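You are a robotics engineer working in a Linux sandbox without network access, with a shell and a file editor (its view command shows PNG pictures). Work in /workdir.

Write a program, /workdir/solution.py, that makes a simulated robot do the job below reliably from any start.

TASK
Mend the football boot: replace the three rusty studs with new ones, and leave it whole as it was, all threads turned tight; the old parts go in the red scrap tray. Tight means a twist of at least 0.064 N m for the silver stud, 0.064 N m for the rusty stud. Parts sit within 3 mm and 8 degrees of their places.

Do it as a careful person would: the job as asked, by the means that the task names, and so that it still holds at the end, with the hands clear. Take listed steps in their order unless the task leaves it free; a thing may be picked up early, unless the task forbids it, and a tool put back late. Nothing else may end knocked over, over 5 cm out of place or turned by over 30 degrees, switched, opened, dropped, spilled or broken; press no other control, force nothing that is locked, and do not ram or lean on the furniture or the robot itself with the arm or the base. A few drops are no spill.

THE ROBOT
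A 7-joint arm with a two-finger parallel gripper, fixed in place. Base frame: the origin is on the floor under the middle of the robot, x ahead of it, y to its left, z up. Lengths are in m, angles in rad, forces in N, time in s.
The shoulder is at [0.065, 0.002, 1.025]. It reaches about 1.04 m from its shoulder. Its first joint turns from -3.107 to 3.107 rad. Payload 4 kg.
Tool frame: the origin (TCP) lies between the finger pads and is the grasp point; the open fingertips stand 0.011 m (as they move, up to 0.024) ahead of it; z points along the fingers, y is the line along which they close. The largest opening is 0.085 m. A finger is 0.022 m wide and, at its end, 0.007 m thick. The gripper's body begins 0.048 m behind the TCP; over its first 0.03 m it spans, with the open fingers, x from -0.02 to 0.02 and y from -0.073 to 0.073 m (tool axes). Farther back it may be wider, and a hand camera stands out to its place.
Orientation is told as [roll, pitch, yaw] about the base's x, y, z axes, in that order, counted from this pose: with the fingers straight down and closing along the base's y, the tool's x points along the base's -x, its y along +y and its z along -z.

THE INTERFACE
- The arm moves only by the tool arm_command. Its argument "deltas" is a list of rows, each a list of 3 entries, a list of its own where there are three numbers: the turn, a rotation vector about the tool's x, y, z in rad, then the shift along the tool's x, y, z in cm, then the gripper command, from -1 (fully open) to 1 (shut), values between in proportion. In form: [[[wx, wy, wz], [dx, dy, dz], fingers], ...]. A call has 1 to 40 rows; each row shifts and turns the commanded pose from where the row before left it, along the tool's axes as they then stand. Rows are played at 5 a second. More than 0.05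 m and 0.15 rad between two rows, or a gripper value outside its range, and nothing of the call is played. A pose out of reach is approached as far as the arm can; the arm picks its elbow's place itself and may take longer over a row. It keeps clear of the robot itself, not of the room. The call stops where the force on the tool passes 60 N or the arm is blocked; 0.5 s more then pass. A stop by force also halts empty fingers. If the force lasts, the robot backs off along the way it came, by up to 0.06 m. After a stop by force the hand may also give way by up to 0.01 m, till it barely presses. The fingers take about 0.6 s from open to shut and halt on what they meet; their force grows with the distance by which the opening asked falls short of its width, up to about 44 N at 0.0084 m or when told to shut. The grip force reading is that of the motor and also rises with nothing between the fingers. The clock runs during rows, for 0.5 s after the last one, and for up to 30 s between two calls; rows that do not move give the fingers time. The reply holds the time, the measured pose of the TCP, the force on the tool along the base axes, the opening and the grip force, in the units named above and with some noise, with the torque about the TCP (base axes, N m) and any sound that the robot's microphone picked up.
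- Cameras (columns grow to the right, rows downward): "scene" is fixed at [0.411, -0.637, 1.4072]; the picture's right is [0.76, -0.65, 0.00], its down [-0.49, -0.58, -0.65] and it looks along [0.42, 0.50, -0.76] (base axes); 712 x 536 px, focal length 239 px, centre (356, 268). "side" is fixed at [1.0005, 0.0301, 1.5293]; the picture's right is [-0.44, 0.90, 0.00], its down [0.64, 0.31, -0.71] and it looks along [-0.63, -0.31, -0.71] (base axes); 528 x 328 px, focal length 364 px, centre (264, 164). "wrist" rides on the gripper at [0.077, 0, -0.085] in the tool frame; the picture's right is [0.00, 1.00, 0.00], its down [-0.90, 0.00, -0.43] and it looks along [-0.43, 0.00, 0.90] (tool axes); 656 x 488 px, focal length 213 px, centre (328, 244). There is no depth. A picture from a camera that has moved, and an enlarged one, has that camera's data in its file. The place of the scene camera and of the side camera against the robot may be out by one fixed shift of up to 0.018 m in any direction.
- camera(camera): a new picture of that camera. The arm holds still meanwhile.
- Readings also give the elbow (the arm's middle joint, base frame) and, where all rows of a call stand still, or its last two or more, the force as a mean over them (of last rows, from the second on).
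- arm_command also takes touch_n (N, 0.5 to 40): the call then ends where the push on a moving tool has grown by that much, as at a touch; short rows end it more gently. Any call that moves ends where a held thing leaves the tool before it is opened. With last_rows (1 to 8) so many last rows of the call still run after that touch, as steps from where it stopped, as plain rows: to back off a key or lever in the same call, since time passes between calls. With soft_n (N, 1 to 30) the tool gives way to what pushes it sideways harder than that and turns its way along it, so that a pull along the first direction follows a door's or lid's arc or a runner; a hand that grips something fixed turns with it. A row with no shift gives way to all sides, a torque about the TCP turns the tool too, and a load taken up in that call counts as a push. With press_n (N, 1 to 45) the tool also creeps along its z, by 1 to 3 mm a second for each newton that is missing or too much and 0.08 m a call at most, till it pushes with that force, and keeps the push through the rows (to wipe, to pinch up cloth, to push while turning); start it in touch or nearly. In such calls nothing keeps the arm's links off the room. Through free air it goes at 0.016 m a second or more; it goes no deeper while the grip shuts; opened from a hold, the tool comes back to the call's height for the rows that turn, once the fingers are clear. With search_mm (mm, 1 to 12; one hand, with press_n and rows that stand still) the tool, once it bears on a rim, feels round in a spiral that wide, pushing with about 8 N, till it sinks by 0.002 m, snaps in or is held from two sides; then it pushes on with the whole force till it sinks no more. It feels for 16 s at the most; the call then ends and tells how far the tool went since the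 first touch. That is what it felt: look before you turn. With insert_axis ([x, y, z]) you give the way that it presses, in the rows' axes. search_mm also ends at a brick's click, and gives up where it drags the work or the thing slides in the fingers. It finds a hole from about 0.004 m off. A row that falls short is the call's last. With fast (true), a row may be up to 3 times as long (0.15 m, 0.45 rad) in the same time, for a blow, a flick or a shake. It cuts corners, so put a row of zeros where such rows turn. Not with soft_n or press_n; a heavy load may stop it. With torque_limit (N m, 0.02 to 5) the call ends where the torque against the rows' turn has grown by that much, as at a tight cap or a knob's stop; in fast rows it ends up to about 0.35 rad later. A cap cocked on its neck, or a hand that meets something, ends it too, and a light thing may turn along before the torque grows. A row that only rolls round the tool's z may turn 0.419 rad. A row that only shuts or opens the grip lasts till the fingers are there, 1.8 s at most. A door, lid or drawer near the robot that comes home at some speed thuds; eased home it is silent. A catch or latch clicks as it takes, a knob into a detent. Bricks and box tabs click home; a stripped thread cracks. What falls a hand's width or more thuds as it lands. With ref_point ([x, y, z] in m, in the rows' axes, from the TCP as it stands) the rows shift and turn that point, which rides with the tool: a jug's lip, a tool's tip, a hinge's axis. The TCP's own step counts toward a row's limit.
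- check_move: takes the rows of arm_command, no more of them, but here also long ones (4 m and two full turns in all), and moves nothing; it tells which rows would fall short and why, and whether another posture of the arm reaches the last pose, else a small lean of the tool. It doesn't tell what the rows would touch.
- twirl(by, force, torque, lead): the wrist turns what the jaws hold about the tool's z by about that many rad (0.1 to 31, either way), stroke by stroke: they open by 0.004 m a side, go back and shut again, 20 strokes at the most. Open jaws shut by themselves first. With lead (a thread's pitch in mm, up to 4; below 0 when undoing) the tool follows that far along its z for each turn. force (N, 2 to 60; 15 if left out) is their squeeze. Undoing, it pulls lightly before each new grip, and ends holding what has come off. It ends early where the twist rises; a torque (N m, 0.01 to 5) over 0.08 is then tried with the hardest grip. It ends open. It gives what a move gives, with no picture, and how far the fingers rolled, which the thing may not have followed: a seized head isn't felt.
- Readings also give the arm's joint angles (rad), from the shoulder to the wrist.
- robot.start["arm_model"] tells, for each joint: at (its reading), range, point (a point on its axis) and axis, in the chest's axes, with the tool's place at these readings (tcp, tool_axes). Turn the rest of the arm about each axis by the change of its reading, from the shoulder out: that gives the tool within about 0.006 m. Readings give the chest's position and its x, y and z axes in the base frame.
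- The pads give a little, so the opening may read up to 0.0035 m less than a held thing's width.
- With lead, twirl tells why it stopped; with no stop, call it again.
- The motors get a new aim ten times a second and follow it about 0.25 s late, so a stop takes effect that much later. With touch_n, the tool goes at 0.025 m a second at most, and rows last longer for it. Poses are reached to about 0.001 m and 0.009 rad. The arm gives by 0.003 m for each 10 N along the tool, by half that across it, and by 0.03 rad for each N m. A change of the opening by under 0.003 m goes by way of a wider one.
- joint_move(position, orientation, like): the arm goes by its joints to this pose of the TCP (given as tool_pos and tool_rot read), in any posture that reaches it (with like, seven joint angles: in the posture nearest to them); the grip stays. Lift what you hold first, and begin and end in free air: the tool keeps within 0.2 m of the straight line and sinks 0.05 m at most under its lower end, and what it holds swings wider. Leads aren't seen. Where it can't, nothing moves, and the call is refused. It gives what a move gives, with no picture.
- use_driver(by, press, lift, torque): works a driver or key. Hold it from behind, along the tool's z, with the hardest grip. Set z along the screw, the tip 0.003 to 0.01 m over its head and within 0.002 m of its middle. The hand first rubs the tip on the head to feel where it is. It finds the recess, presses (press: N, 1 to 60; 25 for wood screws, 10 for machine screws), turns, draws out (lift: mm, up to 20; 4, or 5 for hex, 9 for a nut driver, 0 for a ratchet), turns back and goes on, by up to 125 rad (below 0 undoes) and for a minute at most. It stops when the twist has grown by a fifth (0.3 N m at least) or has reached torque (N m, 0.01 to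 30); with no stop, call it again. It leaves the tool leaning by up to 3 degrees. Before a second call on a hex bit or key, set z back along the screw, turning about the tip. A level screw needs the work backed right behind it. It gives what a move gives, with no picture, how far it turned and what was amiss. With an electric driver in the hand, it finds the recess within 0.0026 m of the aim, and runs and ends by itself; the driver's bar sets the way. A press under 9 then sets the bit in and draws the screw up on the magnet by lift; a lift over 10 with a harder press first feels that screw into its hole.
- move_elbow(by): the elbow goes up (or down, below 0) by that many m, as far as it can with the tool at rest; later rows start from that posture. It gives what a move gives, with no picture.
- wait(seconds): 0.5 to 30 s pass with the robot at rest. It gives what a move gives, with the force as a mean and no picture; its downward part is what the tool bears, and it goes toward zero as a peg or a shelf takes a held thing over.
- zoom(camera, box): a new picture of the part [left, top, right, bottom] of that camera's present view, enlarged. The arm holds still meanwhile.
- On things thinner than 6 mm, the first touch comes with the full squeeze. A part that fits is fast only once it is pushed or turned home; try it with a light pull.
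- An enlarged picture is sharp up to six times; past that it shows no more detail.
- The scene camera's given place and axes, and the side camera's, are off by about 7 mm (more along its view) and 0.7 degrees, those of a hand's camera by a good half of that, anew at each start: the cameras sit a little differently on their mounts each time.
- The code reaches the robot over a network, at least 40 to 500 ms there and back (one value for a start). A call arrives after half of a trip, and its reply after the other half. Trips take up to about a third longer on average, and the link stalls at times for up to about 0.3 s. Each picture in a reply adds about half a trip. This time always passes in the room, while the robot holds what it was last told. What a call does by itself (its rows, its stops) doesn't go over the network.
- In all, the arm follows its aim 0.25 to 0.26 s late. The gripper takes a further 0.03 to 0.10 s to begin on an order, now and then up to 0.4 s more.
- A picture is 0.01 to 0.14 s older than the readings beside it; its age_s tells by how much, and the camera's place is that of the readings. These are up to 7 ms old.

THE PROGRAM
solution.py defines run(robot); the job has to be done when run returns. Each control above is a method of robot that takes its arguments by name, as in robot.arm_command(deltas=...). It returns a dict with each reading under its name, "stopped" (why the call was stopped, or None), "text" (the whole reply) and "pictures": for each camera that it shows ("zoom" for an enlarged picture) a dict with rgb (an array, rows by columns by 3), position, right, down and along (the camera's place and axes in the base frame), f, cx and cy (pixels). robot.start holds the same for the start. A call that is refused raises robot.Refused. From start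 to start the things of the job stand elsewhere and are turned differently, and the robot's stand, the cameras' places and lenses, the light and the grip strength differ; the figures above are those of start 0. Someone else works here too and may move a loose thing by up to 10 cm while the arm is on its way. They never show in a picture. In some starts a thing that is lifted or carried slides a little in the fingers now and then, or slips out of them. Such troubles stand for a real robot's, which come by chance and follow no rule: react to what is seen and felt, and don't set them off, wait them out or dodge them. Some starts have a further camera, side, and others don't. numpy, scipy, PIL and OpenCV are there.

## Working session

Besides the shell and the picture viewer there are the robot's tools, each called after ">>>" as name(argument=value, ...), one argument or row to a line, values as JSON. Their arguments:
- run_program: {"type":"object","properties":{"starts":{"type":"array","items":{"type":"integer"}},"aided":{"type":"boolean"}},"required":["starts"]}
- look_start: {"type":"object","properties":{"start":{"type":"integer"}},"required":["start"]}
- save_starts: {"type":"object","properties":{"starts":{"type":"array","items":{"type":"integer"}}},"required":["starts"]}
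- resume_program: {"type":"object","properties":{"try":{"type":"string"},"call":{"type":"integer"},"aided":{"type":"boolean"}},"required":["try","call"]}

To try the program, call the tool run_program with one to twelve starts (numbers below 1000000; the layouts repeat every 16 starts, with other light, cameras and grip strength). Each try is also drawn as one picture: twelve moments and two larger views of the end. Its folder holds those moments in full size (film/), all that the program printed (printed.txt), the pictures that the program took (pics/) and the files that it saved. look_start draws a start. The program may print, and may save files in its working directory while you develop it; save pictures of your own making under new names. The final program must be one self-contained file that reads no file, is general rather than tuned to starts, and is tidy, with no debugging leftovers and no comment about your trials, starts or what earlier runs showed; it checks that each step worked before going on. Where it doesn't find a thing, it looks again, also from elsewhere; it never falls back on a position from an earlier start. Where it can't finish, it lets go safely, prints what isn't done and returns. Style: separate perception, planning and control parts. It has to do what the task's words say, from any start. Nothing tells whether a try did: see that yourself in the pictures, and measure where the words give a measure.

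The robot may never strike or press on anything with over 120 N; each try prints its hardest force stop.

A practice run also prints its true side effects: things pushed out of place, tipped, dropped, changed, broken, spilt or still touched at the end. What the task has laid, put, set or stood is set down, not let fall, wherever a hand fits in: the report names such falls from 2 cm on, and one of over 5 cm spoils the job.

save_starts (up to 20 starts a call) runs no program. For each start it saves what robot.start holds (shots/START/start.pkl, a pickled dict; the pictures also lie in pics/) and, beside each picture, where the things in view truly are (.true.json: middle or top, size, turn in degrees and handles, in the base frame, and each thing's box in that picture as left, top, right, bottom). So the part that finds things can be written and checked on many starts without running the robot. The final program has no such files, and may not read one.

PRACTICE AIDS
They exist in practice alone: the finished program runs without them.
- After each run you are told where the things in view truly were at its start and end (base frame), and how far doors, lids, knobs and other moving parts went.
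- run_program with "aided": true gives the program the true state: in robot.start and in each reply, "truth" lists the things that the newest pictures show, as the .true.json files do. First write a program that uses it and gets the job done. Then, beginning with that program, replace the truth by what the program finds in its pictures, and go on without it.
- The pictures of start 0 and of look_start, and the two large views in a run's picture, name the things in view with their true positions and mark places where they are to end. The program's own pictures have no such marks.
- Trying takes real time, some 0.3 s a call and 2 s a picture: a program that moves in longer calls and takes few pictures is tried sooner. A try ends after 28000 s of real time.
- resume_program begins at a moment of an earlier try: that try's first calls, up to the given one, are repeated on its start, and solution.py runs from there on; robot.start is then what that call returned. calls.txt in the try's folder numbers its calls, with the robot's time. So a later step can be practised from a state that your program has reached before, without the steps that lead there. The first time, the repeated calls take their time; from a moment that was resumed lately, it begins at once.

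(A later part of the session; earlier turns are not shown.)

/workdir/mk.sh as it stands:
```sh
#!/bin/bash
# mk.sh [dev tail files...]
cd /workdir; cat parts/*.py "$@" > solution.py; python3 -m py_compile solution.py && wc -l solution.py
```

```bash
cd /workdir && cat parts/30_reach.py parts/32_grasp.py parts/40_arm.py
```

```text
# ======================================================================================
# Planning: reach, free space and routes
# ======================================================================================

class Reach:
    """What the arm can reach with its elbow up."""
    STRETCH_SPARE = 6 * MM
    WRIST_BEND = (0.3, 1.92)
    WRIST_ROLL = 2.7

    def __init__(self, start):
        model = start["arm_model"]
        points = np.array(model["point"]) + start["chest position"]
        self.shoulder = at_height(points[0], points[1][2])
        self.upper = np.linalg.norm(points[3] - points[1])
        self.fore = np.linalg.norm(points[5] - points[3])
        self.hand = np.linalg.norm(np.subtract(model["tcp"], model["point"][5]))

    def bearing(self, point):
        return azimuth_of(point - self.shoulder)

    def to_wrist(self, pose):
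        return pose.p - self.hand * pose.axis - self.shoulder

    def spare(self, pose):
        """How much farther the arm could stretch."""
        return self.upper + self.fore - np.linalg.norm(self.to_wrist(pose))

    def wrist(self, pose):
        """The angles of the last three joints: forearm roll, bend and hand roll."""
        line = self.to_wrist(pose)
        span = np.linalg.norm(line)
        side = unit(np.cross(UP, line))
        dip = math.acos(np.clip((span ** 2 + self.fore ** 2 - self.upper ** 2)
                                / (2 * span * self.fore), -1.0, 1.0))
        forearm = (line * math.cos(dip) + np.cross(side, line) * math.sin(dip)) / span
        hinge = unit(np.cross(forearm, pose.axis))
        x = pose.R[:, 0]
        return (angle_between(side, hinge), angle_between(forearm, pose.axis),
                math.atan2(x @ hinge, x @ np.cross(pose.axis, hinge)))

    def allows(self, pose, easing=0.0):
        """Whether a pose is reached with room to spare; `easing` (0 to 1) asks for less."""
        if (self.spare(pose) < self.STRETCH_SPARE * (1 - 0.5 * easing)
                or np.linalg.norm(self.to_wrist(pose)[:2]) < 0.26):
            return False
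        twist, bend, roll = self.wrist(pose)
        low, high = self.WRIST_BEND
        return (twist < 1.9 + 0.3 * easing and low - 0.1 * easing < bend < high + 0.07 * easing
                and abs(roll) < self.WRIST_ROLL + 0.2 * easing)

    def compose(self, point, spin, lean=np.zeros(3)):
        """The pose at a point with the camera turned `spin` from straight away from the
        robot, and the hand then leant by a rotation vector."""
        yaw = self.bearing(point) + math.pi + spin
        return Pose(point, turn(lean) @ turn(yaw * UP) @ FINGERS_DOWN)

    def split(self, pose):
        """The spin and the lean of a pose."""
        lean = swing(-UP, pose.axis)
        spin = azimuth_of(turn(-lean) @ pose.R[:, 0]) - self.bearing(pose.p)
        roll = self.wrist(pose)[2]
        return roll + wrap(spin - roll), lean

    def leant_in(self, pose, pivot=None, spare=STRETCH_SPARE):
        """The pose, leant about a pivot towards the robot as far as the reach calls for."""
        pivot = pose.p if pivot is None else pivot
        step = turn(-0.004 * level(self.bearing(pose.p) + math.pi / 2))
        for _ in range(250):
            if self.spare(pose) >= spare:
                break
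            pose = Pose(pivot + step @ (pose.p - pivot), step @ pose.R)
        return pose

    def glide(self, start, goal, stride=0.035):
        """Poses on a straight line, turning the way round that the wrist allows."""
        (spin0, lean0), (spin1, lean1) = self.split(start), self.split(goal)
        turning = (abs(spin1 - spin0 + wrap(self.bearing(goal.p) - self.bearing(start.p)))
                   + np.linalg.norm(lean1 - lean0))
        count = math.ceil(max(np.linalg.norm(goal.p - start.p) / stride, turning / 0.11, 1))
        between = [self.compose(start.p + t * (goal.p - start.p), spin0 + t * (spin1 - spin0),
                                lean0 + t * (lean1 - lean0)) for t in np.arange(1, count) / count]
        spare = min(self.spare(start), self.spare(goal), 2 * self.STRETCH_SPARE)
        return [self.leant_in(pose, spare=spare) for pose in between] + [goal]


@dataclass(frozen=True, eq=False)
class Block:
    """An upright obstacle with rounded corners, in the frame of the thing it is part of."""
    frame: Pose
    middle: tuple
    half: tuple
    rounding: float
    span: tuple

    def distance(self, points):
        local = self.frame.local(points)
        out = np.abs(local[..., :2] - self.middle) - self.half + self.rounding
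        sideways = (np.linalg.norm(np.maximum(out, 0), axis=-1)
                    + np.minimum(out.max(axis=-1), 0) - self.rounding)
        upright = np.maximum(local[..., 2] - self.span[1], self.span[0] - local[..., 2])
        return np.where((sideways > 0) & (upright > 0), np.hypot(sideways, upright),
                        np.maximum(sideways, upright))


def boot_blocks(boot, sockets_with_studs):
    shapes = [((-64, 1.5), (74, 35), 30, (-127, -2)),        # heel and waist
              ((50, -0.5), (58, 47), 42, (-60, -2)),         # forefoot
              ((100, -1), (38, 34), 33, (-50, -2)),          # toe
              ((40, 0), (60, 16), 12, (-127, -50)),          # post
              ((0, 0), (140, 60), 12, (-127, -117))]         # plate
    blocks = [Block(boot, *(np.multiply(value, MM) for value in shape)) for shape in shapes]
    return blocks + [stud_block(boot.apply(SOCKETS[k] + STUD_MIDDLE)) for k in sockets_with_studs]


def stud_block(middle, radius=STUD_RADIUS):
    return Block(Pose.flat(middle), (0, 0), (radius, radius), radius, (-12 * MM, 12 * MM))


def tray_blocks(tray):
    wall = 2 * MM
    return [Block(tray, end * across * (TRAY_HALF - wall), np.where(across, wall, TRAY_HALF), 0,
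                  (0, TRAY_RIM)) for across in np.eye(2) for end in (-1, 1)]


class Space:
    """The known obstacles, over a ground that is taken to be cluttered up to `ground`."""

    def __init__(self, blocks, ground):
        self.blocks = blocks
        self.ground = ground
        self.top = max([ground] + [block.frame.p[2] + block.span[1] for block in blocks])

    def distance(self, points):
        distances = [block.distance(points) for block in self.blocks]
        return np.min(distances + [np.full(points.shape[:-1], np.inf)], axis=0)

    def clearance(self, poses, body):
        """The least distance from the blocks, up to 3 cm, of a body at these poses."""
        points = np.vstack([pose.apply(body) for pose in poses])
        return self.distance(points[points[:, 2] < self.top + 0.03]).min(initial=0.03)

    def in_sight(self, eye, point):
        line = point + np.linspace(0.04, 1.0, 60)[:, None] * (eye - point)
        return self.distance(line).min() > 6 * MM


def route(reach, space, body, start, goal):
    """Poses that lead up, across and down to a goal, as low as the obstacles allow."""
    tight = min(space.clearance([start], body), space.clearance([goal], body), 8 * MM) - 2 * MM
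    best = None
    for z in max(start.p[2], goal.p[2]) + np.arange(0.0, 0.25, 0.015):
        rise, fall = (reach.leant_in(Pose(at_height(end.p, z), end.R)) for end in (start, goal))
        across = reach.glide(rise, fall)
        lowest = min(pose.apply(body)[:, 2].min() for pose in across)
        closer = reach.glide(rise, fall, 0.012)
        if lowest < space.ground or space.clearance(closer, body) < min(15 * MM, tight + z - goal.p[2]):
            continue
        legs = reach.glide(start, rise, 0.01) + reach.glide(fall, goal, 0.01)
        path = reach.glide(start, rise) + across + reach.glide(fall, goal)
        if space.clearance(legs, body) >= min(tight, 2 * MM):
            if all(reach.allows(pose, 1.0) for pose in path):
                return path
            best = best or path
    if best is None:
        raise Trouble("there is no free way for the hand")
    return best


def viewpoint(reach, eye, target, spin, lean=np.zeros(3)):
    """A pose that has the camera at `eye` and the target in view, clear of the fingers,
    with the hand's spin as near to the given one as may be; None if there is none."""
    for trial in sorted(spin + np.arange(-5.2, 5.3, 0.4), key=lambda s: abs(s - spin)):
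        pose = reach.compose(eye, trial, lean)
        pose = reach.leant_in(pose.shifted(-pose.R @ CAMERA.p), eye, 20 * MM)
        x, y, z = (pose @ CAMERA).local(target)
        if abs(trial) < 2.5 and abs(x) < 0.8 * z and -0.95 * z < y < 0.08 * z and reach.allows(pose):
            return pose
    return None


# ======================================================================================
# Planning: taking studs up and putting them down
# ======================================================================================

APPROACH_OPENING = 30 * MM
HOVER = 32 * MM
GRIP_LINE = np.linspace(0.5 * MM, STUD_WAIST - 0.5 * MM, 12)[:, None] * UP
SOCKET_LEAN = 0.3              # the most that the hand may lean when it sets a stud in
STANDING_LEAN = 0.8            # and when it stands one up on the board


def slant(held):
    """The angle by which the hand leans when the stud that it holds is upright."""
    return angle_between(held.axis, -UP)


def hovering(reach, pose, direction, height=HOVER):
    return reach.leant_in(pose.shifted(height * direction))


def grasp_axes(stud):
    """The hand's orientations that close the fingers across a stud's axis."""
    on_end = abs(stud.axis[2]) > 0.9
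    across = stud.R[:, 0] if on_end else unit(np.cross(UP, stud.axis))
    rolls = (np.arange(24) * math.tau / 24 if on_end
             else np.add.outer([0, math.pi], [0, -0.08, 0.08, -0.16, 0.16]).ravel())
    leans = np.outer([-1, 1], [0.03, 0.06, 0.1, 0.15, 0.2, 0.28, 0.4, 0.55, 0.7, 0.8, 0.9]).ravel()
    for roll in rolls:
        y = turn(roll * stud.axis) @ across
        for lean in (0.0, *leans):
            z = turn(lean * y) @ unit(y[2] * y - UP)
            yield np.column_stack([np.cross(y, z), y, z])


def handling_cost(stud, R, to_be_fitted):
    """How much work is left after a stud has been taken up with this orientation."""
    lean, angle = angle_between(R[:, 2], -UP), angle_between(R[:, 2], -stud.axis)
    if not to_be_fitted:
        return lean
    if angle < STANDING_LEAN:
        return angle + 0.6 * (angle > SOCKET_LEAN)
    to_lay_down = abs(angle - math.pi / 2)
    return 3.0 + 0.5 * lean + to_lay_down + 3.0 * (to_lay_down > STANDING_LEAN)


def plan_grasp(reach, space, stud, steps, to_be_fitted, failed=()):
    """The best pose to take up a stud from.  `steps` are points at the tops of low steps
    that may or may not be in the way; `failed` are poses that have been tried in vain."""
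    ground = stud.apply(STUD)[:, 2].min()
    tip = fingertip(2 * STUD_RADIUS)
    body = hand_points(APPROACH_OPENING)
    pads = np.vstack([finger_parts(2 * STUD_RADIUS)[k] for k in (0, 4)]
                     + [body[body[:, 2] > -15 * MM]])
    line = stud.apply(GRIP_LINE)
    options = []
    for R in grasp_axes(stud):
        central = Pose(line.mean(axis=0) - tip * R[:, 2], R)
        if not reach.allows(central, 1.0):
            continue
        effort = handling_cost(stud, R, to_be_fitted) + 0.03 * abs(reach.wrist(central)[2])
        lowest = central.apply(pads)[:, 2].min()
        for depth, aside in itertools.product((1.5, 3, 4.5, 6.5), (0, -3, 3, -6, 6)):
            shift = R @ [aside * MM, 0, depth * MM]
            pose = central.shifted(shift)
            x, _, z = pose.local(line).T
            overlap = ((np.abs(x) < PAD_HALF_WIDTH) & (z < tip)).mean()
            if lowest + shift[2] > ground + 1.8 * MM and overlap > 0.6:
                options.append((effort + 0.025 * abs(aside) + 0.5 * (1 - overlap)
                                + 0.03 * abs(depth - 4.5), pose))
    tree = cKDTree(steps[:, :2]) if len(steps) else None
    best_cost, best = math.inf, None
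    for cost, pose in sorted(options, key=lambda option: option[0]):
        if cost >= best_cost:
            break
        if tree is not None:
            points = pose.apply(pads)
            low = points[points[:, 2] < steps[0, 2] + 1 * MM, :2]
            gap = tree.query(low)[0].min(initial=1.0)
            cost += 0.12 * max(0.0, 6 - gap / MM) + 2.5 * (gap < 2 * MM)
        cost += sum(4 * max(0.0, 1 - np.linalg.norm(turn_vector(pose.R.T @ other.R)) / 0.5)
                    for other in failed)
        above = hovering(reach, pose, -pose.axis)
        if cost >= best_cost or not (reach.allows(pose) and reach.allows(above, 0.5)):
            continue
        clearance = space.clearance([pose, pose.shifted(-HOVER / 2 * pose.axis), above], body)
        cost += 0.06 * max(0.0, 10 - clearance / MM)
        if clearance > 1.5 * MM and cost < best_cost and pose.apply(HAND_BODY)[:, 2].min() > space.ground:
            best_cost, best = cost, pose
    if best is None:
        raise Trouble("a stud lies where the hand can't get at it")
    return best


def resting_pose(reach, held, attitude, heading, place):
    """The hand's pose that sets the held stud down on a place: "upright", "lying" or
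    "as held".  The heading turns the hand about the vertical."""
    axis = FINGERS_DOWN @ held.axis
    wanted = {"upright": UP, "as held": axis, "lying": unit(axis * [1, 1, 0] + [1e-6, 0, 0])}[attitude]
    pose = Pose(np.zeros(3), turn(heading * UP) @ turn(swing(axis, wanted)) @ FINGERS_DOWN)
    stud = pose @ held
    foot = at_height(stud.apply(STUD_MIDDLE), stud.apply(STUD)[:, 2].min())
    return reach.leant_in(pose.shifted(place - foot), place)


def plan_placement(reach, space, hand, held, attitude, places, most_tilt):
    """The best of the ways to set the held stud down on one of the places, which are given
    in order of preference; returns the place and the hand's heading, or None."""
    body = hand_points(APPROACH_OPENING)
    spin = reach.wrist(hand)[2]
    best_cost, best = math.inf, None
    for rank, place in enumerate(places):
        for heading in np.arange(24) * math.tau / 24:
            if 0.02 * rank >= best_cost:
                return best
            pose = resting_pose(reach, held, attitude, heading, place)
            above = hovering(reach, pose, UP)
            stud = pose @ held
            tilt = {"upright": angle_between(stud.axis, UP), "lying": abs(stud.axis[2]),
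                    "as held": angle_between(pose.axis, -UP)}[attitude]
            roll = reach.wrist(pose)[2]
            cost = 0.02 * rank + 10 * tilt + 0.1 * abs(roll) + 0.03 * abs(roll - spin)
            if (tilt > most_tilt or cost >= best_cost or not reach.allows(pose)
                    or not reach.allows(above, 0.5)
                    or pose.apply(HAND_BODY)[:, 2].min() < max(space.ground - 15 * MM, place[2] + 15 * MM)):
                continue
            poses = [pose, above]
            if attitude == "lying":
                again = steep_grasp(stud)
                if not all(reach.allows(p) for p in (again, again.shifted(-HOVER * again.axis))):
                    continue
                poses.append(again)
            clearance = space.clearance(poses, body)
            cost += 0.05 * max(0.0, 20 - clearance / MM)
            if clearance > 2 * MM and cost < best_cost:
                best_cost, best = cost, (place, heading)
    return best


def steep_grasp(stud):
    """The hand's pose that takes up a lying stud so that it can be stood on its shank."""
    z = unit(-1.2 * stud.axis - UP)
    y = unit(np.cross(z, UP))
    return Pose(stud.p - 18 * MM * z, np.column_stack([np.cross(y, z), y, z]))


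# ======================================================================================
# Control: the arm, its fingers and its camera
# ======================================================================================

class Arm:
    """The robot's controls, with its latest readings."""
    TOUCH = 3.0

    def __init__(self, robot):
        self.robot = robot
        self.reading = robot.start
        self.lens = robot.start["pictures"]["wrist"]
        self.mount = np.zeros(6)
        self.fingers = 1 - 2 * min(self.opening / FULL_OPENING, 1.0)

    @property
    def pose(self):
        rotation = Rotation.from_euler("xyz", self.reading["tool_rot"]).as_matrix()
        return Pose(np.array(self.reading["tool_pos"], float), rotation @ FINGERS_DOWN)

    @property
    def opening(self):
        return self.reading["grip_width"]

    @property
    def holding(self):
        """Whether the shut fingers have something as wide as a stud between them."""
        return self.fingers == 1.0 and 13 * MM < self.opening < 26 * MM

    def call(self, control, **arguments):
        """Works one control; returns why it stopped early, or None."""
        try:
            self.reading = getattr(self.robot, control)(**arguments)
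        except self.robot.Refused as refusal:
            raise Trouble(f"{control} was refused: {refusal}") from refusal
        return self.reading["stopped"]

    def follow(self, path, stride=0.045, **guards):
        """Moves through these poses; returns why it stopped early, or None."""
        rows, here = [], self.pose
        for pose in path:
            shift, rotation = pose.p - here.p, turn_vector(here.R.T @ pose.R)
            count = math.ceil(max(np.linalg.norm(shift) / stride, np.linalg.norm(rotation) / 0.14) - 0.01)
            for k in range(count):
                axes = here.R @ turn(rotation * k / count)
                rows.append([(rotation / count).tolist(), (100 * shift @ axes / count).tolist(),
                             self.fingers])
            if count:
                here = pose
        for first in range(0, len(rows), 40):
            stopped = self.call("arm_command", deltas=rows[first:first + 40], **guards)
            if stopped:
                return stopped
        return None

    def settle(self, goal, tolerance=0.6 * MM):
        """Takes out what is left of the way to a goal; returns the distance that remains."""
        for _ in range(4):
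            miss = self.pose.inverse() @ goal
            if np.abs(miss.p).max() < tolerance and np.abs(turn_vector(miss.R)).max() < 0.008:
                break
            if self.follow([goal]):
                break
        return np.linalg.norm(self.pose.p - goal.p)

    def feel(self, path, stride):
        """Creeps along a path; returns whether it touched something on the way."""
        return self.follow(path, stride, touch_n=self.TOUCH) is not None

    def set_fingers(self, command):
        self.fingers = command
        self.call("arm_command", deltas=[[[0, 0, 0], [0, 0, 0], command]] * 2)

    def open(self, width=FULL_OPENING):
        self.set_fingers(1 - 2 * width / FULL_OPENING)

    def shut(self):
        self.set_fingers(1.0)

    def unfold(self, pose, bearing):
        """Goes to a pose in the posture with the elbow up and the joints in mid-range."""
        angles = Rotation.from_matrix(pose.R @ FINGERS_DOWN).as_euler("xyz")
        self.call("joint_move", position=pose.p.tolist(), orientation=angles.tolist(),
                  like=[bearing, 0.4, 0.0, 1.3, 0.0, 1.4, 0.0])

    def twirl(self, angle, force, **limits):
        """Turns a stud on its thread; returns how far the fingers rolled and why it stopped."""
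        stopped = self.call("twirl", by=angle, force=force,
                            lead=math.copysign(THREAD_PITCH_MM, angle), **limits)
        self.fingers = 1.0 if "still held" in (stopped or "") else 1 - 2 * self.opening / FULL_OPENING
        return abs(self.reading["fingers rolled"]), stopped or ""

    def picture(self, points=None):
        """A view from the hand's camera, enlarged to frame these points if any are given."""
        if points is None:
            reply = self.robot.camera(camera="wrist")["pictures"]["wrist"]
        else:
            reply = self.robot.zoom(camera="wrist", box=self.frame(points))["pictures"]["zoom"]
        return View(reply, self.mount, self.pose, self.opening)

    def frame(self, points):
        """The box of the whole picture that shows these points."""
        camera = self.pose @ CAMERA
        whole = View(dict(self.lens, position=camera.p, right=camera.R[:, 0], down=camera.R[:, 1],
                          along=camera.R[:, 2]), self.mount)
        size = np.array(whole.rgb.shape[1::-1], float)
        pixels = np.clip(whole.project(points.reshape(-1, 3)), 0, size)
        low, high = pixels.min(axis=0), pixels.max(axis=0)
        half = size / 2 * np.clip(((high - low) / size).max(), 1 / 6, 0.98)
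        middle = np.clip((low + high) / 2, half, size - half)
        return np.concatenate([middle - half, middle + half]).tolist()
```

```bash
cd /workdir && sed -n 1,290p parts/50_job.py
```

```text
# ======================================================================================
# The job
# ======================================================================================

@dataclass(frozen=True, eq=False)
class Loose:
    """A stud that has been found lying about, with the low steps that may be around it."""
    pose: Pose
    kind: str
    steps: np.ndarray

    @property
    def middle(self):
        return self.pose.apply(STUD_MIDDLE)


class Bench:
    """What is known of the work bench, and the looks that keep it up to date."""
    EYE_LEVEL = 0.175          # the camera's height over the sockets when it looks round
    SURE = 0.43                # the score from which a fit is taken to be a stud

    def __init__(self, arm, reach):
        self.arm = arm
        self.reach = reach
        self.boot = None
        self.tray = None
        self.sockets = ["unseen"] * len(SOCKETS)
        self.loose = []
        self.open_places = []
        self.held = None

    def height(self, over_sockets):
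        return self.boot.p[2] + over_sockets

    def socket(self, k):
        return self.boot.apply(SOCKETS[k])

    def studded(self, but=None):
        return [k for k, content in enumerate(self.sockets) if content != "empty" and k != but]

    def space(self, but=None):
        """The obstacles, leaving out the stud in one socket or one loose stud."""
        blocks = boot_blocks(self.boot, self.studded(but))
        blocks += [stud_block(stud.middle, 11 * MM) for stud in self.loose if stud is not but]
        if self.tray is not None:
            blocks += tray_blocks(self.tray)
        return Space(blocks, self.height(BOARD_LEVEL) + 30 * MM)

    def travel(self, goal):
        body = hand_points(self.arm.opening, self.held)
        stopped = self.arm.follow(route(self.reach, self.space(), body, self.arm.pose, goal))
        if stopped:
            raise Trouble(f"a move was stopped: {stopped}")

    def eye(self, point):
        return at_height(point, self.height(self.EYE_LEVEL))

    def stand_to_see(self, target, offset=np.zeros(3), spin=None, lean=np.zeros(3)):
        """Brings the camera to eye level, by an offset beside a target; False if it can't."""
        spin = self.reach.split(self.arm.pose)[0] if spin is None else spin
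        pose = viewpoint(self.reach, self.eye(target + offset), target, spin, lean)
        if pose is not None:
            self.travel(pose)
        return pose is not None

    # ---- the boot

    def sweep_for_boot(self):
        """Looks round the robot until the boot shows; returns its rough pose."""
        arm, reach = self.arm, self.reach
        bearing = np.clip(reach.bearing(arm.pose.p), -0.6, 0.6)
        z = max(arm.pose.p[2], reach.shoulder[2] + 0.08)

        def station(bearing, radius, lean):
            point = at_height(reach.shoulder + radius * level(bearing), z)
            return reach.compose(point, 0.0, -lean * level(bearing + math.pi / 2))

        arm.unfold(station(bearing, 0.5, 0.25), bearing)
        for radius, lean, span in ((0.5, 0.25, 1.0), (0.55, 0.45, 1.5), (0.42, 0.1, 2.5)):
            stops = [bearing, *np.arange(-span, span + 0.1, 0.5)]
            while stops:
                goal = stops.pop(np.argmin(np.abs(np.subtract(stops, bearing))))
                way = np.linspace(bearing, goal, 2 + int(abs(goal - bearing) / 0.07))
                arm.follow(reach.glide(arm.pose, station(bearing, radius, lean))
                           + [station(b, radius, lean) for b in way])
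                bearing = goal
                boot = spot_boot(arm.picture())
                if boot is not None:
                    return boot
        raise Trouble("the boot is not to be seen")

    def boot_picture(self):
        return self.arm.picture(self.boot.apply(grid([-0.17, 0.17], [-0.08, 0.08])))

    def find_boot(self):
        """Finds the boot, and on it the error with which the camera is mounted."""
        self.boot = self.sweep_for_boot()
        self.stand_to_see(self.boot.p, spin=0.0)
        self.boot = spot_boot(self.arm.picture()) or self.boot
        out = level(self.reach.bearing(self.boot.p))
        left = np.cross(UP, out)
        views = []
        for spin, offset, lean in ((0.0, -0.09 * out, -0.5 * left),
                                   (-1.2, -0.05 * left - 0.03 * out, 0.4 * out - 0.1 * left),
                                   (-2.0, -0.05 * out, 0.0 * out),
                                   (0.0, 0.04 * out, 0.0 * out),
                                   (1.2, 0.05 * left - 0.03 * out, -0.4 * out - 0.1 * left),
                                   (2.0, -0.05 * out, 0.0 * out)):
            if self.stand_to_see(self.boot.p, offset, spin, lean):
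                views.append(self.boot_picture())
        fit = calibrate(views, self.boot) if len(views) >= 4 else None
        if fit is None:
            self.boot = None
            raise Trouble("the boot could not be measured")
        self.boot, self.arm.mount = fit
        self.sockets = [max(("rusty", "silver", "empty"), key=votes.count) for votes
                        in zip(*(socket_contents(view, self.boot) for view in views))]

    def look_at_boot(self):
        """Brings the boot's pose up to date from above; returns the view."""
        for offset in [np.zeros(3)] + [0.1 * level(a) for a in range(0, 6, 2)]:
            if self.stand_to_see(self.boot.p, offset):
                rough = spot_boot(self.arm.picture())
                if rough is not None:
                    self.boot = Pose(at_height(rough.p, self.boot.p[2]), rough.R)
                    view = self.boot_picture()
                    if self.confirm_boot(view):
                        return view
        raise Trouble("the boot is not where it was")

    def confirm_boot(self, view):
        """Whether a view shows the boot about where it is thought to be; refines its pose."""
        boot, _, share = fit_boot(view, self.boot, self.studded(), self.held)
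        if share > 0.6:
            self.boot = boot
        return share > 0.6

    # ---- the tray

    def look_at_tray(self):
        """Finds the tray and measures it from above; returns the view."""
        board = self.height(BOARD_LEVEL)
        stations = [self.boot.apply(np.array([x, y, BOARD_LEVEL]))
                    for x, y in ((-0.25, 0), (0, 0.15), (0, -0.15), (0.3, 0), (-0.4, -0.15))]
        for station in ([] if self.tray is None else [self.tray.p]) + stations:
            if not self.stand_to_see(station, -0.03 * level(self.reach.bearing(station))):
                continue
            for tray, _ in red_patches(self.arm.picture(), board)[:2]:
                for _ in range(2):
                    if not self.stand_to_see(tray.p):
                        break
                    view = self.arm.picture(tray.apply(grid([-0.11, 0.11], [-0.1, 0.1])))
                    for tray, whole in red_patches(view, board)[:1]:
                        if whole:
                            self.tray = tray
                            return view
        raise Trouble("the scrap tray is not to be seen")

    def scrap_in_tray(self, view):
        """The places of the rusty studs that a view from above shows in the tray."""
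        places = self.tray.apply(square(85) + 14 * MM * UP)
        return [place for strength, place in stud_spots(view, places, "rusty")
                if strength > 0.15 and in_tray(self.tray, place)]

    # ---- loose studs

    def inspect(self, place, levels):
        """Looks at a place from up to three sides; returns the stud that is there, or None."""
        space, views, offsets = self.space(), [], []
        point = at_height(place, self.height(max(levels)) + 0.012)
        options = [np.zeros(3)] + [r * level(a * math.pi / 4) for r in (0.06, 0.13) for a in range(8)]
        options = [o * (self.eye(point) - point)[2] / 0.28 for o in options]
        options = [o for o in options if space.in_sight(self.eye(point + o), point)]
        while options and len(views) < 3:
            spread = [min((np.linalg.norm(o - used) for used in offsets), default=0) for o in options]
            offset = options.pop(int(np.argmax(spread)))
            if self.stand_to_see(point, offset):
                offsets.append(offset)
                views.append(self.arm.picture(point + square(35)[::70, ::70]))
        if len(views) < 2:
            return None
        stud, score = fit_loose(views, place, [self.height(z) for z in levels])
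        if score < self.SURE:
            return None
        ground = stud.apply(STUD)[:, 2].min()
        on_table = ground < self.height(BOARD_LEVEL) - 7 * MM
        steps = steps_around(views[0], stud, ground)
        steps[:, 2] = self.height(BOARD_LEVEL if on_table else PLATE_LEVEL)
        return Loose(stud, stud_kind(views, stud), steps)

    def note(self, stud):
        if stud is not None:
            self.loose = [s for s in self.loose if apart(s.middle, stud.middle) > 15 * MM] + [stud]

    def at_large(self, kind):
        """The loose studs of a kind that still have to be taken somewhere."""
        return [stud for stud in self.loose if stud.kind == kind
                and not (kind == "rusty" and self.tray is not None and in_tray(self.tray, stud.middle))]

    def survey(self, stations, kind, wanted):
        """Looks the bench over from some stations until so many loose studs are known."""
        views, spots = [], []
        for station in stations:
            middle = at_height(station, self.height(BOARD_LEVEL + 0.018))
            places = middle + grid(np.arange(-175, 176) * MM, np.arange(-130, 131) * MM) @ self.boot.R.T
            if self.stand_to_see(middle, spin=0.0):
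                views.append(self.arm.picture(places[::130, ::175]))
                sole = self.boot.apply(cuboid((-138, 138), (-45, 45), (0, 15), 300))
                spots += [(strength, place) for strength, place in stud_spots(views[-1], places, kind)
                          if not (covered(views[-1], sole, views[-1].project(place))
                                  and on_sole(0.9 * self.boot.local(views[-1].on_level(
                                      views[-1].project(place), self.height(8 * MM)))))]
        tried = []
        for _, place in sorted(spots, key=lambda spot: -spot[0]):
            if len(self.at_large(kind)) >= wanted or len(tried) >= 14:
                break
            known = tried + [stud.middle for stud in self.loose]
            if (all(apart(place, other) > 18 * MM for other in known)
                    and apart(place, self.reach.shoulder) < 0.88):
                tried.append(place)
                self.note(self.inspect(place, (TABLE_LEVEL, BOARD_LEVEL, PLATE_LEVEL)))
        return views

    def search(self, kind, wanted, near=None):
        """Looks for loose studs, first near a place if one is given, then ever more widely."""
        def stations(xs, ys):
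            rows = [[self.boot.apply(np.array([x, y, 0.0])) for x in xs] for y in ys]
            return [station for k, row in enumerate(rows) for station in row[::(-1) ** k]]

        if near is not None:
            for place in strays_on_sole(self.look_at_boot(), self.boot, self.studded()):
                self.note(self.inspect(place, (SOLE_LEVEL,)))
            if len(self.at_large(kind)) < wanted:
                side = self.boot.R[:, 1] * math.copysign(0.06, self.boot.local(near)[1])
                self.survey([near + side], kind, wanted)
        if len(self.at_large(kind)) < wanted:
            views = self.survey(stations((-0.25, 0.05, 0.35), (-0.125, 0.105)), kind, wanted)
            self.open_places = open_places(views, self.boot)
        if len(self.at_large(kind)) < wanted:
            self.survey(stations((-0.4, -0.1, 0.2, 0.48), (-0.23, -0.01, 0.21)), kind, wanted)


class Job:
    """The steps of the repair, and which of them comes next."""
    TIGHTENING_TORQUE = 0.13
    ATTEMPTS = 5

    def __init__(self, robot):
        self.arm = Arm(robot)
        self.reach = Reach(robot.start)
        self.bench = Bench(self.arm, self.reach)
        self.held_kind = None
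        self.last_held_at = None
        self.removed = 0
        self.scrapped = 0
        self.failed_grasps = []
        self.failures = collections.Counter()

    # ---- handling

    def approach(self, goal, stride=4 * MM):
        """Feels its way to a nearby pose; returns whether something was touched."""
        return self.arm.feel(self.reach.glide(self.arm.pose, goal, 0.012), stride)

    def back_off(self, direction=None):
        pose = self.arm.pose
        goal = hovering(self.reach, pose, -pose.axis if direction is None else direction)
        self.arm.follow(self.reach.glide(pose, goal, 0.008))

    def take(self, kind, held):
        """Lifts the stud that the fingers have shut on."""
        self.bench.held, self.held_kind = in_jaws(held), kind
        self.last_held_at = self.arm.pose.p
        self.back_off(unit(UP - self.arm.pose.axis))
        self.check_hold()

    def check_hold(self):
        if not self.arm.holding:
            raise Trouble("the stud has slipped out of the fingers")

    def measure_hold(self):
        """Looks how the stud sits between the fingers now."""
        bench = self.bench
        self.check_hold()
        view = self.arm.picture(self.arm.pose.apply(bench.held.apply(2 * STUD)))
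        held, score = fit_held(view, bench.held)
        if score > 0.3:
            bench.held = held

    def let_go(self):
```

```bash
cd /workdir && sed -n 290,560p parts/50_job.py; cat dev/rec.py dev/j1.py
```

```text
    def let_go(self):
        self.arm.open(APPROACH_OPENING)
        self.bench.held = None
        self.back_off()

    def pick_up(self, stud):
        arm, bench = self.arm, self.bench
        if apart(stud.middle, bench.boot.p) < 0.25:
            bench.look_at_boot()
        failed = [pose for pose in self.failed_grasps if apart(pose.p, stud.middle) < 0.03]
        grasp = plan_grasp(self.reach, bench.space(but=stud), stud.pose, stud.steps,
                           stud.kind == "silver", failed)
        arm.open(APPROACH_OPENING)
        bench.travel(hovering(self.reach, grasp, -grasp.axis))
        bench.loose.remove(stud)
        self.last_held_at = stud.middle
        pose, score = fit_again(arm.picture(stud.middle + square(25)[::50, ::50]), stud.pose)
        if score < 0.3:
            raise Trouble("a stud is no longer where it was seen")
        grasp = grasp.shifted(pose.p - stud.pose.p)
        arm.settle(hovering(self.reach, grasp, -grasp.axis))
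        if self.approach(grasp) and np.linalg.norm(arm.pose.p - grasp.p) > 2 * MM:
            self.failed_grasps.append(grasp)
            raise Trouble("the hand touched something on its way to a stud")
        arm.shut()
        if not arm.holding:
            self.failed_grasps.append(grasp)
            raise Trouble("the fingers missed the stud")
        self.take(stud.kind, arm.pose.inverse() @ pose)
        self.measure_hold()

    def hover_to_place(self, attitude, places, most_tilt):
        """Carries the stud over the best of some places; returns it and the hand's heading."""
        bench = self.bench
        plan = plan_placement(self.reach, bench.space(), self.arm.pose, bench.held, attitude,
                              places, most_tilt)
        if plan is not None:
            pose = resting_pose(self.reach, bench.held, attitude, plan[1], plan[0])
            bench.travel(hovering(self.reach, pose, UP))
            self.measure_hold()
        return plan

    def lower(self, attitude, heading, place):
        """Lowers the held stud till it touches; returns how far over the place that was."""
        pose = resting_pose(self.reach, self.bench.held, attitude, heading, place)
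        close = hovering(self.reach, pose, UP, 4 * MM)
        if not self.approach(close):
            self.arm.settle(close)
            self.check_hold()
            if not self.approach(pose.shifted(-5 * MM * UP), 1 * MM):
                self.check_hold()
                raise Trouble("there was nothing to set the stud on")
        self.check_hold()
        return self.arm.pose.p[2] - pose.p[2]

    # ---- the old studs

    def hover_over_socket(self, k):
        """Brings the open hand over the stud in a socket; returns that stud's pose."""
        arm, bench = self.arm, self.bench
        arm.open(APPROACH_OPENING)
        for again in (False, True):
            if again:
                bench.look_at_boot()
            bench.travel(hovering(self.reach, self.turning_pose(k, 0.0), UP))
            if bench.confirm_boot(bench.boot_picture()):
                return fit_in_socket(arm.picture(bench.socket(k) + 2 * STUD), bench.socket(k))
        raise Trouble("the boot is not where it was")

    def turning_pose(self, k, rise):
        """The hand's pose for turning the stud that stands so much over its seat in a socket."""
        base = self.bench.socket(k) + rise * UP
        pose = self.reach.compose(base + (fingertip(2 * STUD_RADIUS) + 2.5 * MM) * UP, 0.0)
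        return self.reach.leant_in(pose, base)

    def close_in(self, k, rise):
        pose = self.turning_pose(k, rise)
        self.arm.settle(hovering(self.reach, pose, UP))
        if self.approach(pose) and self.arm.pose.p[2] > pose.p[2] + 2 * MM:
            raise Trouble("the hand touched something on its way to a socket")
        self.arm.settle(pose)

    def unscrew(self, k):
        arm, bench = self.arm, self.bench
        bench.look_at_boot()
        for _ in range(5):
            stud, score = self.hover_over_socket(k)
            rise = np.clip(stud.p[2] - bench.height(0), 0.0, SHANK_LENGTH)
            if score < 0.3 and socket_contents(bench.look_at_boot(), bench.boot)[k] == "empty":
                bench.sockets[k], self.last_held_at = "empty", bench.socket(k)
                self.removed += 1
                raise Trouble("an old stud has fallen from its socket")
            self.close_in(k, rise)
            if "still held" in arm.twirl(-24.0, 30)[1]:
                bench.sockets[k] = "empty"
                self.removed += 1
                arm.shut()
                return self.take("rusty", Pose(np.array([0, 0, fingertip(arm.opening) + 2.5 * MM]),
                                               FINGERS_DOWN))
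            self.back_off(UP)
        raise Trouble("an old stud does not come off")

    def scrap(self):
        """Sets the rusty stud in the hand down in the tray, away from the others."""
        arm, bench = self.arm, self.bench
        others = bench.scrap_in_tray(bench.look_at_tray())
        places = list(bench.tray.apply(grid(np.arange(-36, 37, 12) * MM, [0, -0.018, 0.018], TRAY_FLOOR))
                      .reshape(-1, 3))
        places.sort(key=lambda place: apart(place, bench.tray.p) / 4
                    - min([apart(place, other) for other in others] + [0.034]))
        plan = self.hover_to_place("as held", places, 0.4)
        if plan is None:
            raise Trouble("the tray is out of reach")
        if not tray_is_there(arm.picture(), bench.tray):
            raise Trouble("the tray is no longer where it was seen")
        if self.lower("as held", plan[1], plan[0]) > 12 * MM:
            raise Trouble("something is in the way in the tray")
        self.let_go()
        self.last_held_at = plan[0]
        self.count_scrap()

    def count_scrap(self):
        self.scrapped = len(self.bench.scrap_in_tray(self.bench.look_at_tray()))

    def retrieve(self):
        """Takes up a rusty stud that has gone astray."""
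        bench = self.bench
        self.count_scrap()
        if self.scrapped < self.removed:
            if not bench.at_large("rusty"):
                bench.search("rusty", 1, self.last_held_at)
            if not bench.at_large("rusty"):
                raise Trouble("a rusty stud is not to be found")
            self.pick_up(bench.at_large("rusty")[0])

    # ---- the new studs

    def fetch(self):
        """Takes up a new stud: the ones that stand first, to make room around the others."""
        bench = self.bench
        wanted = bench.sockets.count("empty")
        if len(bench.at_large("silver")) < wanted:
            bench.search("silver", wanted, self.last_held_at)
        studs = sorted(bench.at_large("silver"), key=lambda stud: -stud.pose.axis[2])
        if not studs:
            raise Trouble("no new stud is to be found")
        self.pick_up(studs[self.failures["fetch", wanted] // 2 % len(studs)])

    def bring_new(self):
        """Sets the new stud in the hand into a socket, or down where it can be taken better."""
        bench = self.bench
        if slant(bench.held) < SOCKET_LEAN + 0.06:
            bench.look_at_boot()
            empty = [k for k, content in enumerate(bench.sockets) if content == "empty"]
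            for k in sorted(empty, key=lambda k: -apart(bench.socket(k), self.reach.shoulder)):
                plan = self.hover_to_place("upright", [bench.socket(k)], 0.06)
                if plan is not None:
                    return self.insert(k, plan[1])
        self.regrasp()

    def regrasp(self):
        """Stands the held stud on the open board or, failing that, lays it down there."""
        bench = self.bench
        space = bench.space()
        places = sorted((place for place in bench.open_places
                         if space.distance(place + 0.01 * UP) > 0.04),
                        key=lambda place: apart(place, self.arm.pose.p))[:120]
        for attitude in ["upright"] * (slant(bench.held) < STANDING_LEAN + 0.1) + ["lying"]:
            plan = self.hover_to_place(attitude, places, 0.02)
            if plan is not None:
                place, heading = plan
                if self.lower(attitude, heading, place) > 5 * MM:
                    bench.open_places = [p for p in bench.open_places if apart(p, place) > 0.05]
                    raise Trouble("something is in the way on the board")
                self.let_go()
                self.last_held_at = place
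                return bench.note(bench.inspect(place, (BOARD_LEVEL,)))
        raise Trouble("there is no room to set a stud down")

    def insert(self, k, heading):
        arm, bench = self.arm, self.bench
        if not bench.confirm_boot(bench.boot_picture()):
            raise Trouble("the boot is not where it was")
        if self.lower("upright", heading, bench.socket(k)) > 3 * MM:
            raise Trouble("something is in the way over a socket")
        self.measure_hold()
        if apart((arm.pose @ bench.held).apply(-SHANK_LENGTH * UP), bench.socket(k)) > 1.6 * MM:
            raise Trouble("the stud has missed its socket")
        bench.sockets[k] = "started"
        self.last_held_at = bench.socket(k)
        self.let_go()

    def tighten(self, k):
        """Screws home the new stud that stands in a socket."""
        arm, bench = self.arm, self.bench
        tight = False
        for _ in range(6):
            stud, score = self.hover_over_socket(k)
            rise = stud.p[2] - bench.height(0)
            if score < 0.3 or apart(stud.p, bench.socket(k)) > 2 * MM:
                bench.sockets[k] = "empty"
                raise Trouble("the new stud does not stand in its socket")
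            if tight and rise < 1.2 * MM:
                bench.sockets[k] = "silver"
                return
            self.close_in(k, np.clip(rise, 0.0, SHANK_LENGTH))
            tight = "torque asked for" in arm.twirl(24.0, 15, torque=self.TIGHTENING_TORQUE)[1]
            self.back_off(UP)
        raise Trouble("a new stud does not go home")

    # ---- the whole

    def take_stock(self):
        self.bench.look_at_tray()
        self.bench.search("silver", self.bench.sockets.count("rusty"))

    def steps_due(self):
        """The steps that are still to do, the most pressing first: (name, action) pairs."""
        bench = self.bench
        if bench.boot is None:
            yield ("find the boot",), bench.find_boot
            return
        if bench.held is not None:
            if self.held_kind == "rusty":
                yield ("scrap", self.removed), self.scrap
            else:
                yield ("set in", bench.sockets.count("empty")), self.bring_new
            return
        if bench.tray is None:
            yield ("take stock",), self.take_stock
        if self.scrapped < self.removed:
            yield ("retrieve", self.scrapped), self.retrieve
        for content, action in (("started", self.tighten), ("rusty", self.unscrew)):
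            for k in range(len(SOCKETS)):
                if bench.sockets[k] == content:
                    yield (action.__name__, k), functools.partial(action, k)
        if "empty" in bench.sockets:
            yield ("fetch", bench.sockets.count("empty")), self.fetch

    def recover(self):
        """Frees the hand after a step has gone wrong, and notes if the stud has left it."""
        arm, bench = self.arm, self.bench
        if bench.held is not None and not arm.holding:
            bench.held, self.last_held_at = None, arm.pose.p
        if bench.held is None:
            arm.open(max(arm.opening, APPROACH_OPENING))
        if bench.boot is not None and arm.pose.p[2] < bench.height(0.06):
            self.back_off(unit(UP - arm.pose.axis))

    def run(self):
        for _ in range(100):
            due = [(name, action) for name, action in self.steps_due()
                   if self.failures[name] < self.ATTEMPTS]
            if not due:
                break
            name, action = due[0]
            try:
                action()
            except Trouble as trouble:
                self.failures[name] += 1
                print(f"{name[0]}: {trouble}")
                self.recover()
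        self.bench.look_at_boot()
        print(self.bench.sockets, self.removed, self.scrapped)


def run(robot):
    Job(robot).run()
import pickle, time, traceback
class Rec:
    """dev wrapper: logs calls, keeps the truth and the picture numbers"""
    def __init__(s,robot):
        s.r=robot; s.start=robot.start; s.Refused=robot.Refused; s.n=0; s.f=open('log.txt','w'); s.truth={}; s.pics=[]; s.tag=''; s.last=robot.start; s.note(robot.start)
    def note(s,o):
        if o.get('truth') is not None: s.now=o['truth']
    def log(s,*a): print(*a,file=s.f,flush=True)
    def __getattr__(s,name):
        fn=getattr(s.r,name)
        def call(**kw):
            s.n+=1; t=time.time()
            try: o=fn(**kw)
            except Exception as e: s.log(s.n,name,'EXC',e); raise
            s.note(o)
            k={a:(len(b) if a=='deltas' else np.round(b,3).tolist() if not isinstance(b,str) else b) for a,b in kw.items()}
            if o.get('pictures'):
                for c,p in o['pictures'].items(): s.pics.append(dict(n=s.n,tag=s.tag,pic={a:b for a,b in p.items() if a!='rgb'},jpg=cv2.imencode('.png',np.asarray(p['rgb']))[1],p=s.last['tool_pos'],rot=s.last['tool_rot'],w=s.last['grip_width'],truth=o.get('truth')))
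                s.log(s.n,name,s.tag,k)
            else:
                s.last=o if 'tool_pos' in o else s.last
                extra=[l for l in o['text'].split('\n') if not l.startswith(('chest','elbow','joint angles','joints allow','clock','tool_','wrist_f','torque','grip','truth'))]
                s.log(s.n,name,k,'t',o.get('clock'),o.get('tool_pos'),o.get('tool_rot'),'w',o.get('grip_width'),'F',o.get('wrist_force'),'q',o.get('joint angles'),' ; '.join(extra)[:400])
            return o
        return call
    def save(s,**kw): pickle.dump(dict(pics=s.pics,**kw),open('rec.pkl','wb'))
def _wrap(cls,name,r,show=None):
    fn=getattr(cls,name) if cls else globals()[name]
    def w(*a,**k):
        old=r.tag
        if cls: r.tag=name; r.log('>>',name,[np.round(x,3).tolist() if isinstance(x,(np.ndarray,float,int)) else x if isinstance(x,str) else '' for x in a[1:]])
        t=time.process_time()
        try: o=fn(*a,**k)
        except Trouble as e: r.log('!!',name,e); raise
        finally: r.tag=old
        if show: r.log('  =',name,show(o,*a),'%.1fs'%(time.process_time()-t))
        return o
    setattr(cls,name,w) if cls else globals().__setitem__(name,w)
def _mm(v): return np.round(np.array(v)*1000,1).tolist()
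def instrument(r):
    def near(p):
        T=[t for t in getattr(r,'now',[]) if 'stud' in t['name']]
        if not T: return ''
        t=min(T,key=lambda t:np.linalg.norm(np.array(t['centre'])-p)); return f"true {t['name'][0]} d={_mm(p-t['centre'])} tilt {t['tilt']}"
    def st(s): return f"{_mm(s.apply(STUD_MIDDLE))} tilt {math.degrees(angle_between(s.axis,UP)):.1f} {near(s.apply(STUD_MIDDLE))}"
    for n in 'find_boot look_at_boot look_at_tray inspect survey search'.split(): _wrap(Bench,n,r)
    _wrap(Bench,'scrap_in_tray',r,lambda o,b,v:[_mm(b.tray.local(p)[:2]) for p in o])
    for n in 'measure_hold pick_up hover_over_socket unscrew scrap retrieve fetch bring_new regrasp insert tighten recover let_go'.split(): _wrap(Job,n,r)
    _wrap(Job,'lower',r,lambda o,*a:_mm(o))
    _wrap(None,'calibrate',r,lambda o,v,*a:o and (len(v),_mm(o[0].p),round(math.degrees(o[0].heading),1),_mm(o[1])))
    _wrap(None,'fit_loose',r,lambda o,v,*a:f"{len(v)} views {o[1]:.2f} {st(o[0])}")
    _wrap(None,'fit_again',r,lambda o,v,s:f"{o[1]:.2f} moved {_mm(o[0].p-s.p)} {st(o[0])}")
    _wrap(None,'fit_held',r,lambda o,v,h:f"{o[1]:.2f} p {_mm(o[0].p)} was {_mm(h.p)} slant {slant(o[0]):.3f} was {slant(h):.3f} {st(v.tool@o[0])}")
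    _wrap(None,'fit_in_socket',r,lambda o,v,s:f"{o[1]:.2f} d {_mm(o[0].p-s)} {st(o[0])}")
    _wrap(None,'fit_boot',r,lambda o,v,b,*a:f"{o[2]:.2f} n {len(o[1][0])} moved {_mm(o[0].p-b.p)} {math.degrees(wrap(o[0].heading-b.heading)):.2f} at {_mm(o[0].p)}")
    _wrap(None,'plan_grasp',r,lambda o,R,sp,s,*a:f"lean {angle_between(o.axis,-UP):.2f} held {_mm((o.inverse()@s).p)} q {np.round(R.wrist(o),2)} clear {sp.clearance([o],hand_points(.03))*1000:.0f} spare {R.spare(o)*1000:.0f}")
    _wrap(None,'plan_placement',r,lambda o,*a:o and (a[4],_mm(o[0]),round(o[1],2)))
_run=run
def run(robot):
    r=Rec(robot); instrument(r)
    try: _run(r)
    except Exception: traceback.print_exc(); r.log(traceback.format_exc())
    r.save(boot=(np.zeros(3),0),mount=np.zeros(6))
```

```bash
cd /workdir && ./mk.sh dev/rec.py dev/j1.py && ls runs | tail -5
```

```text
1802 solution.py
013_start38
013_start41
013_start44
013_start45
013_start46
```

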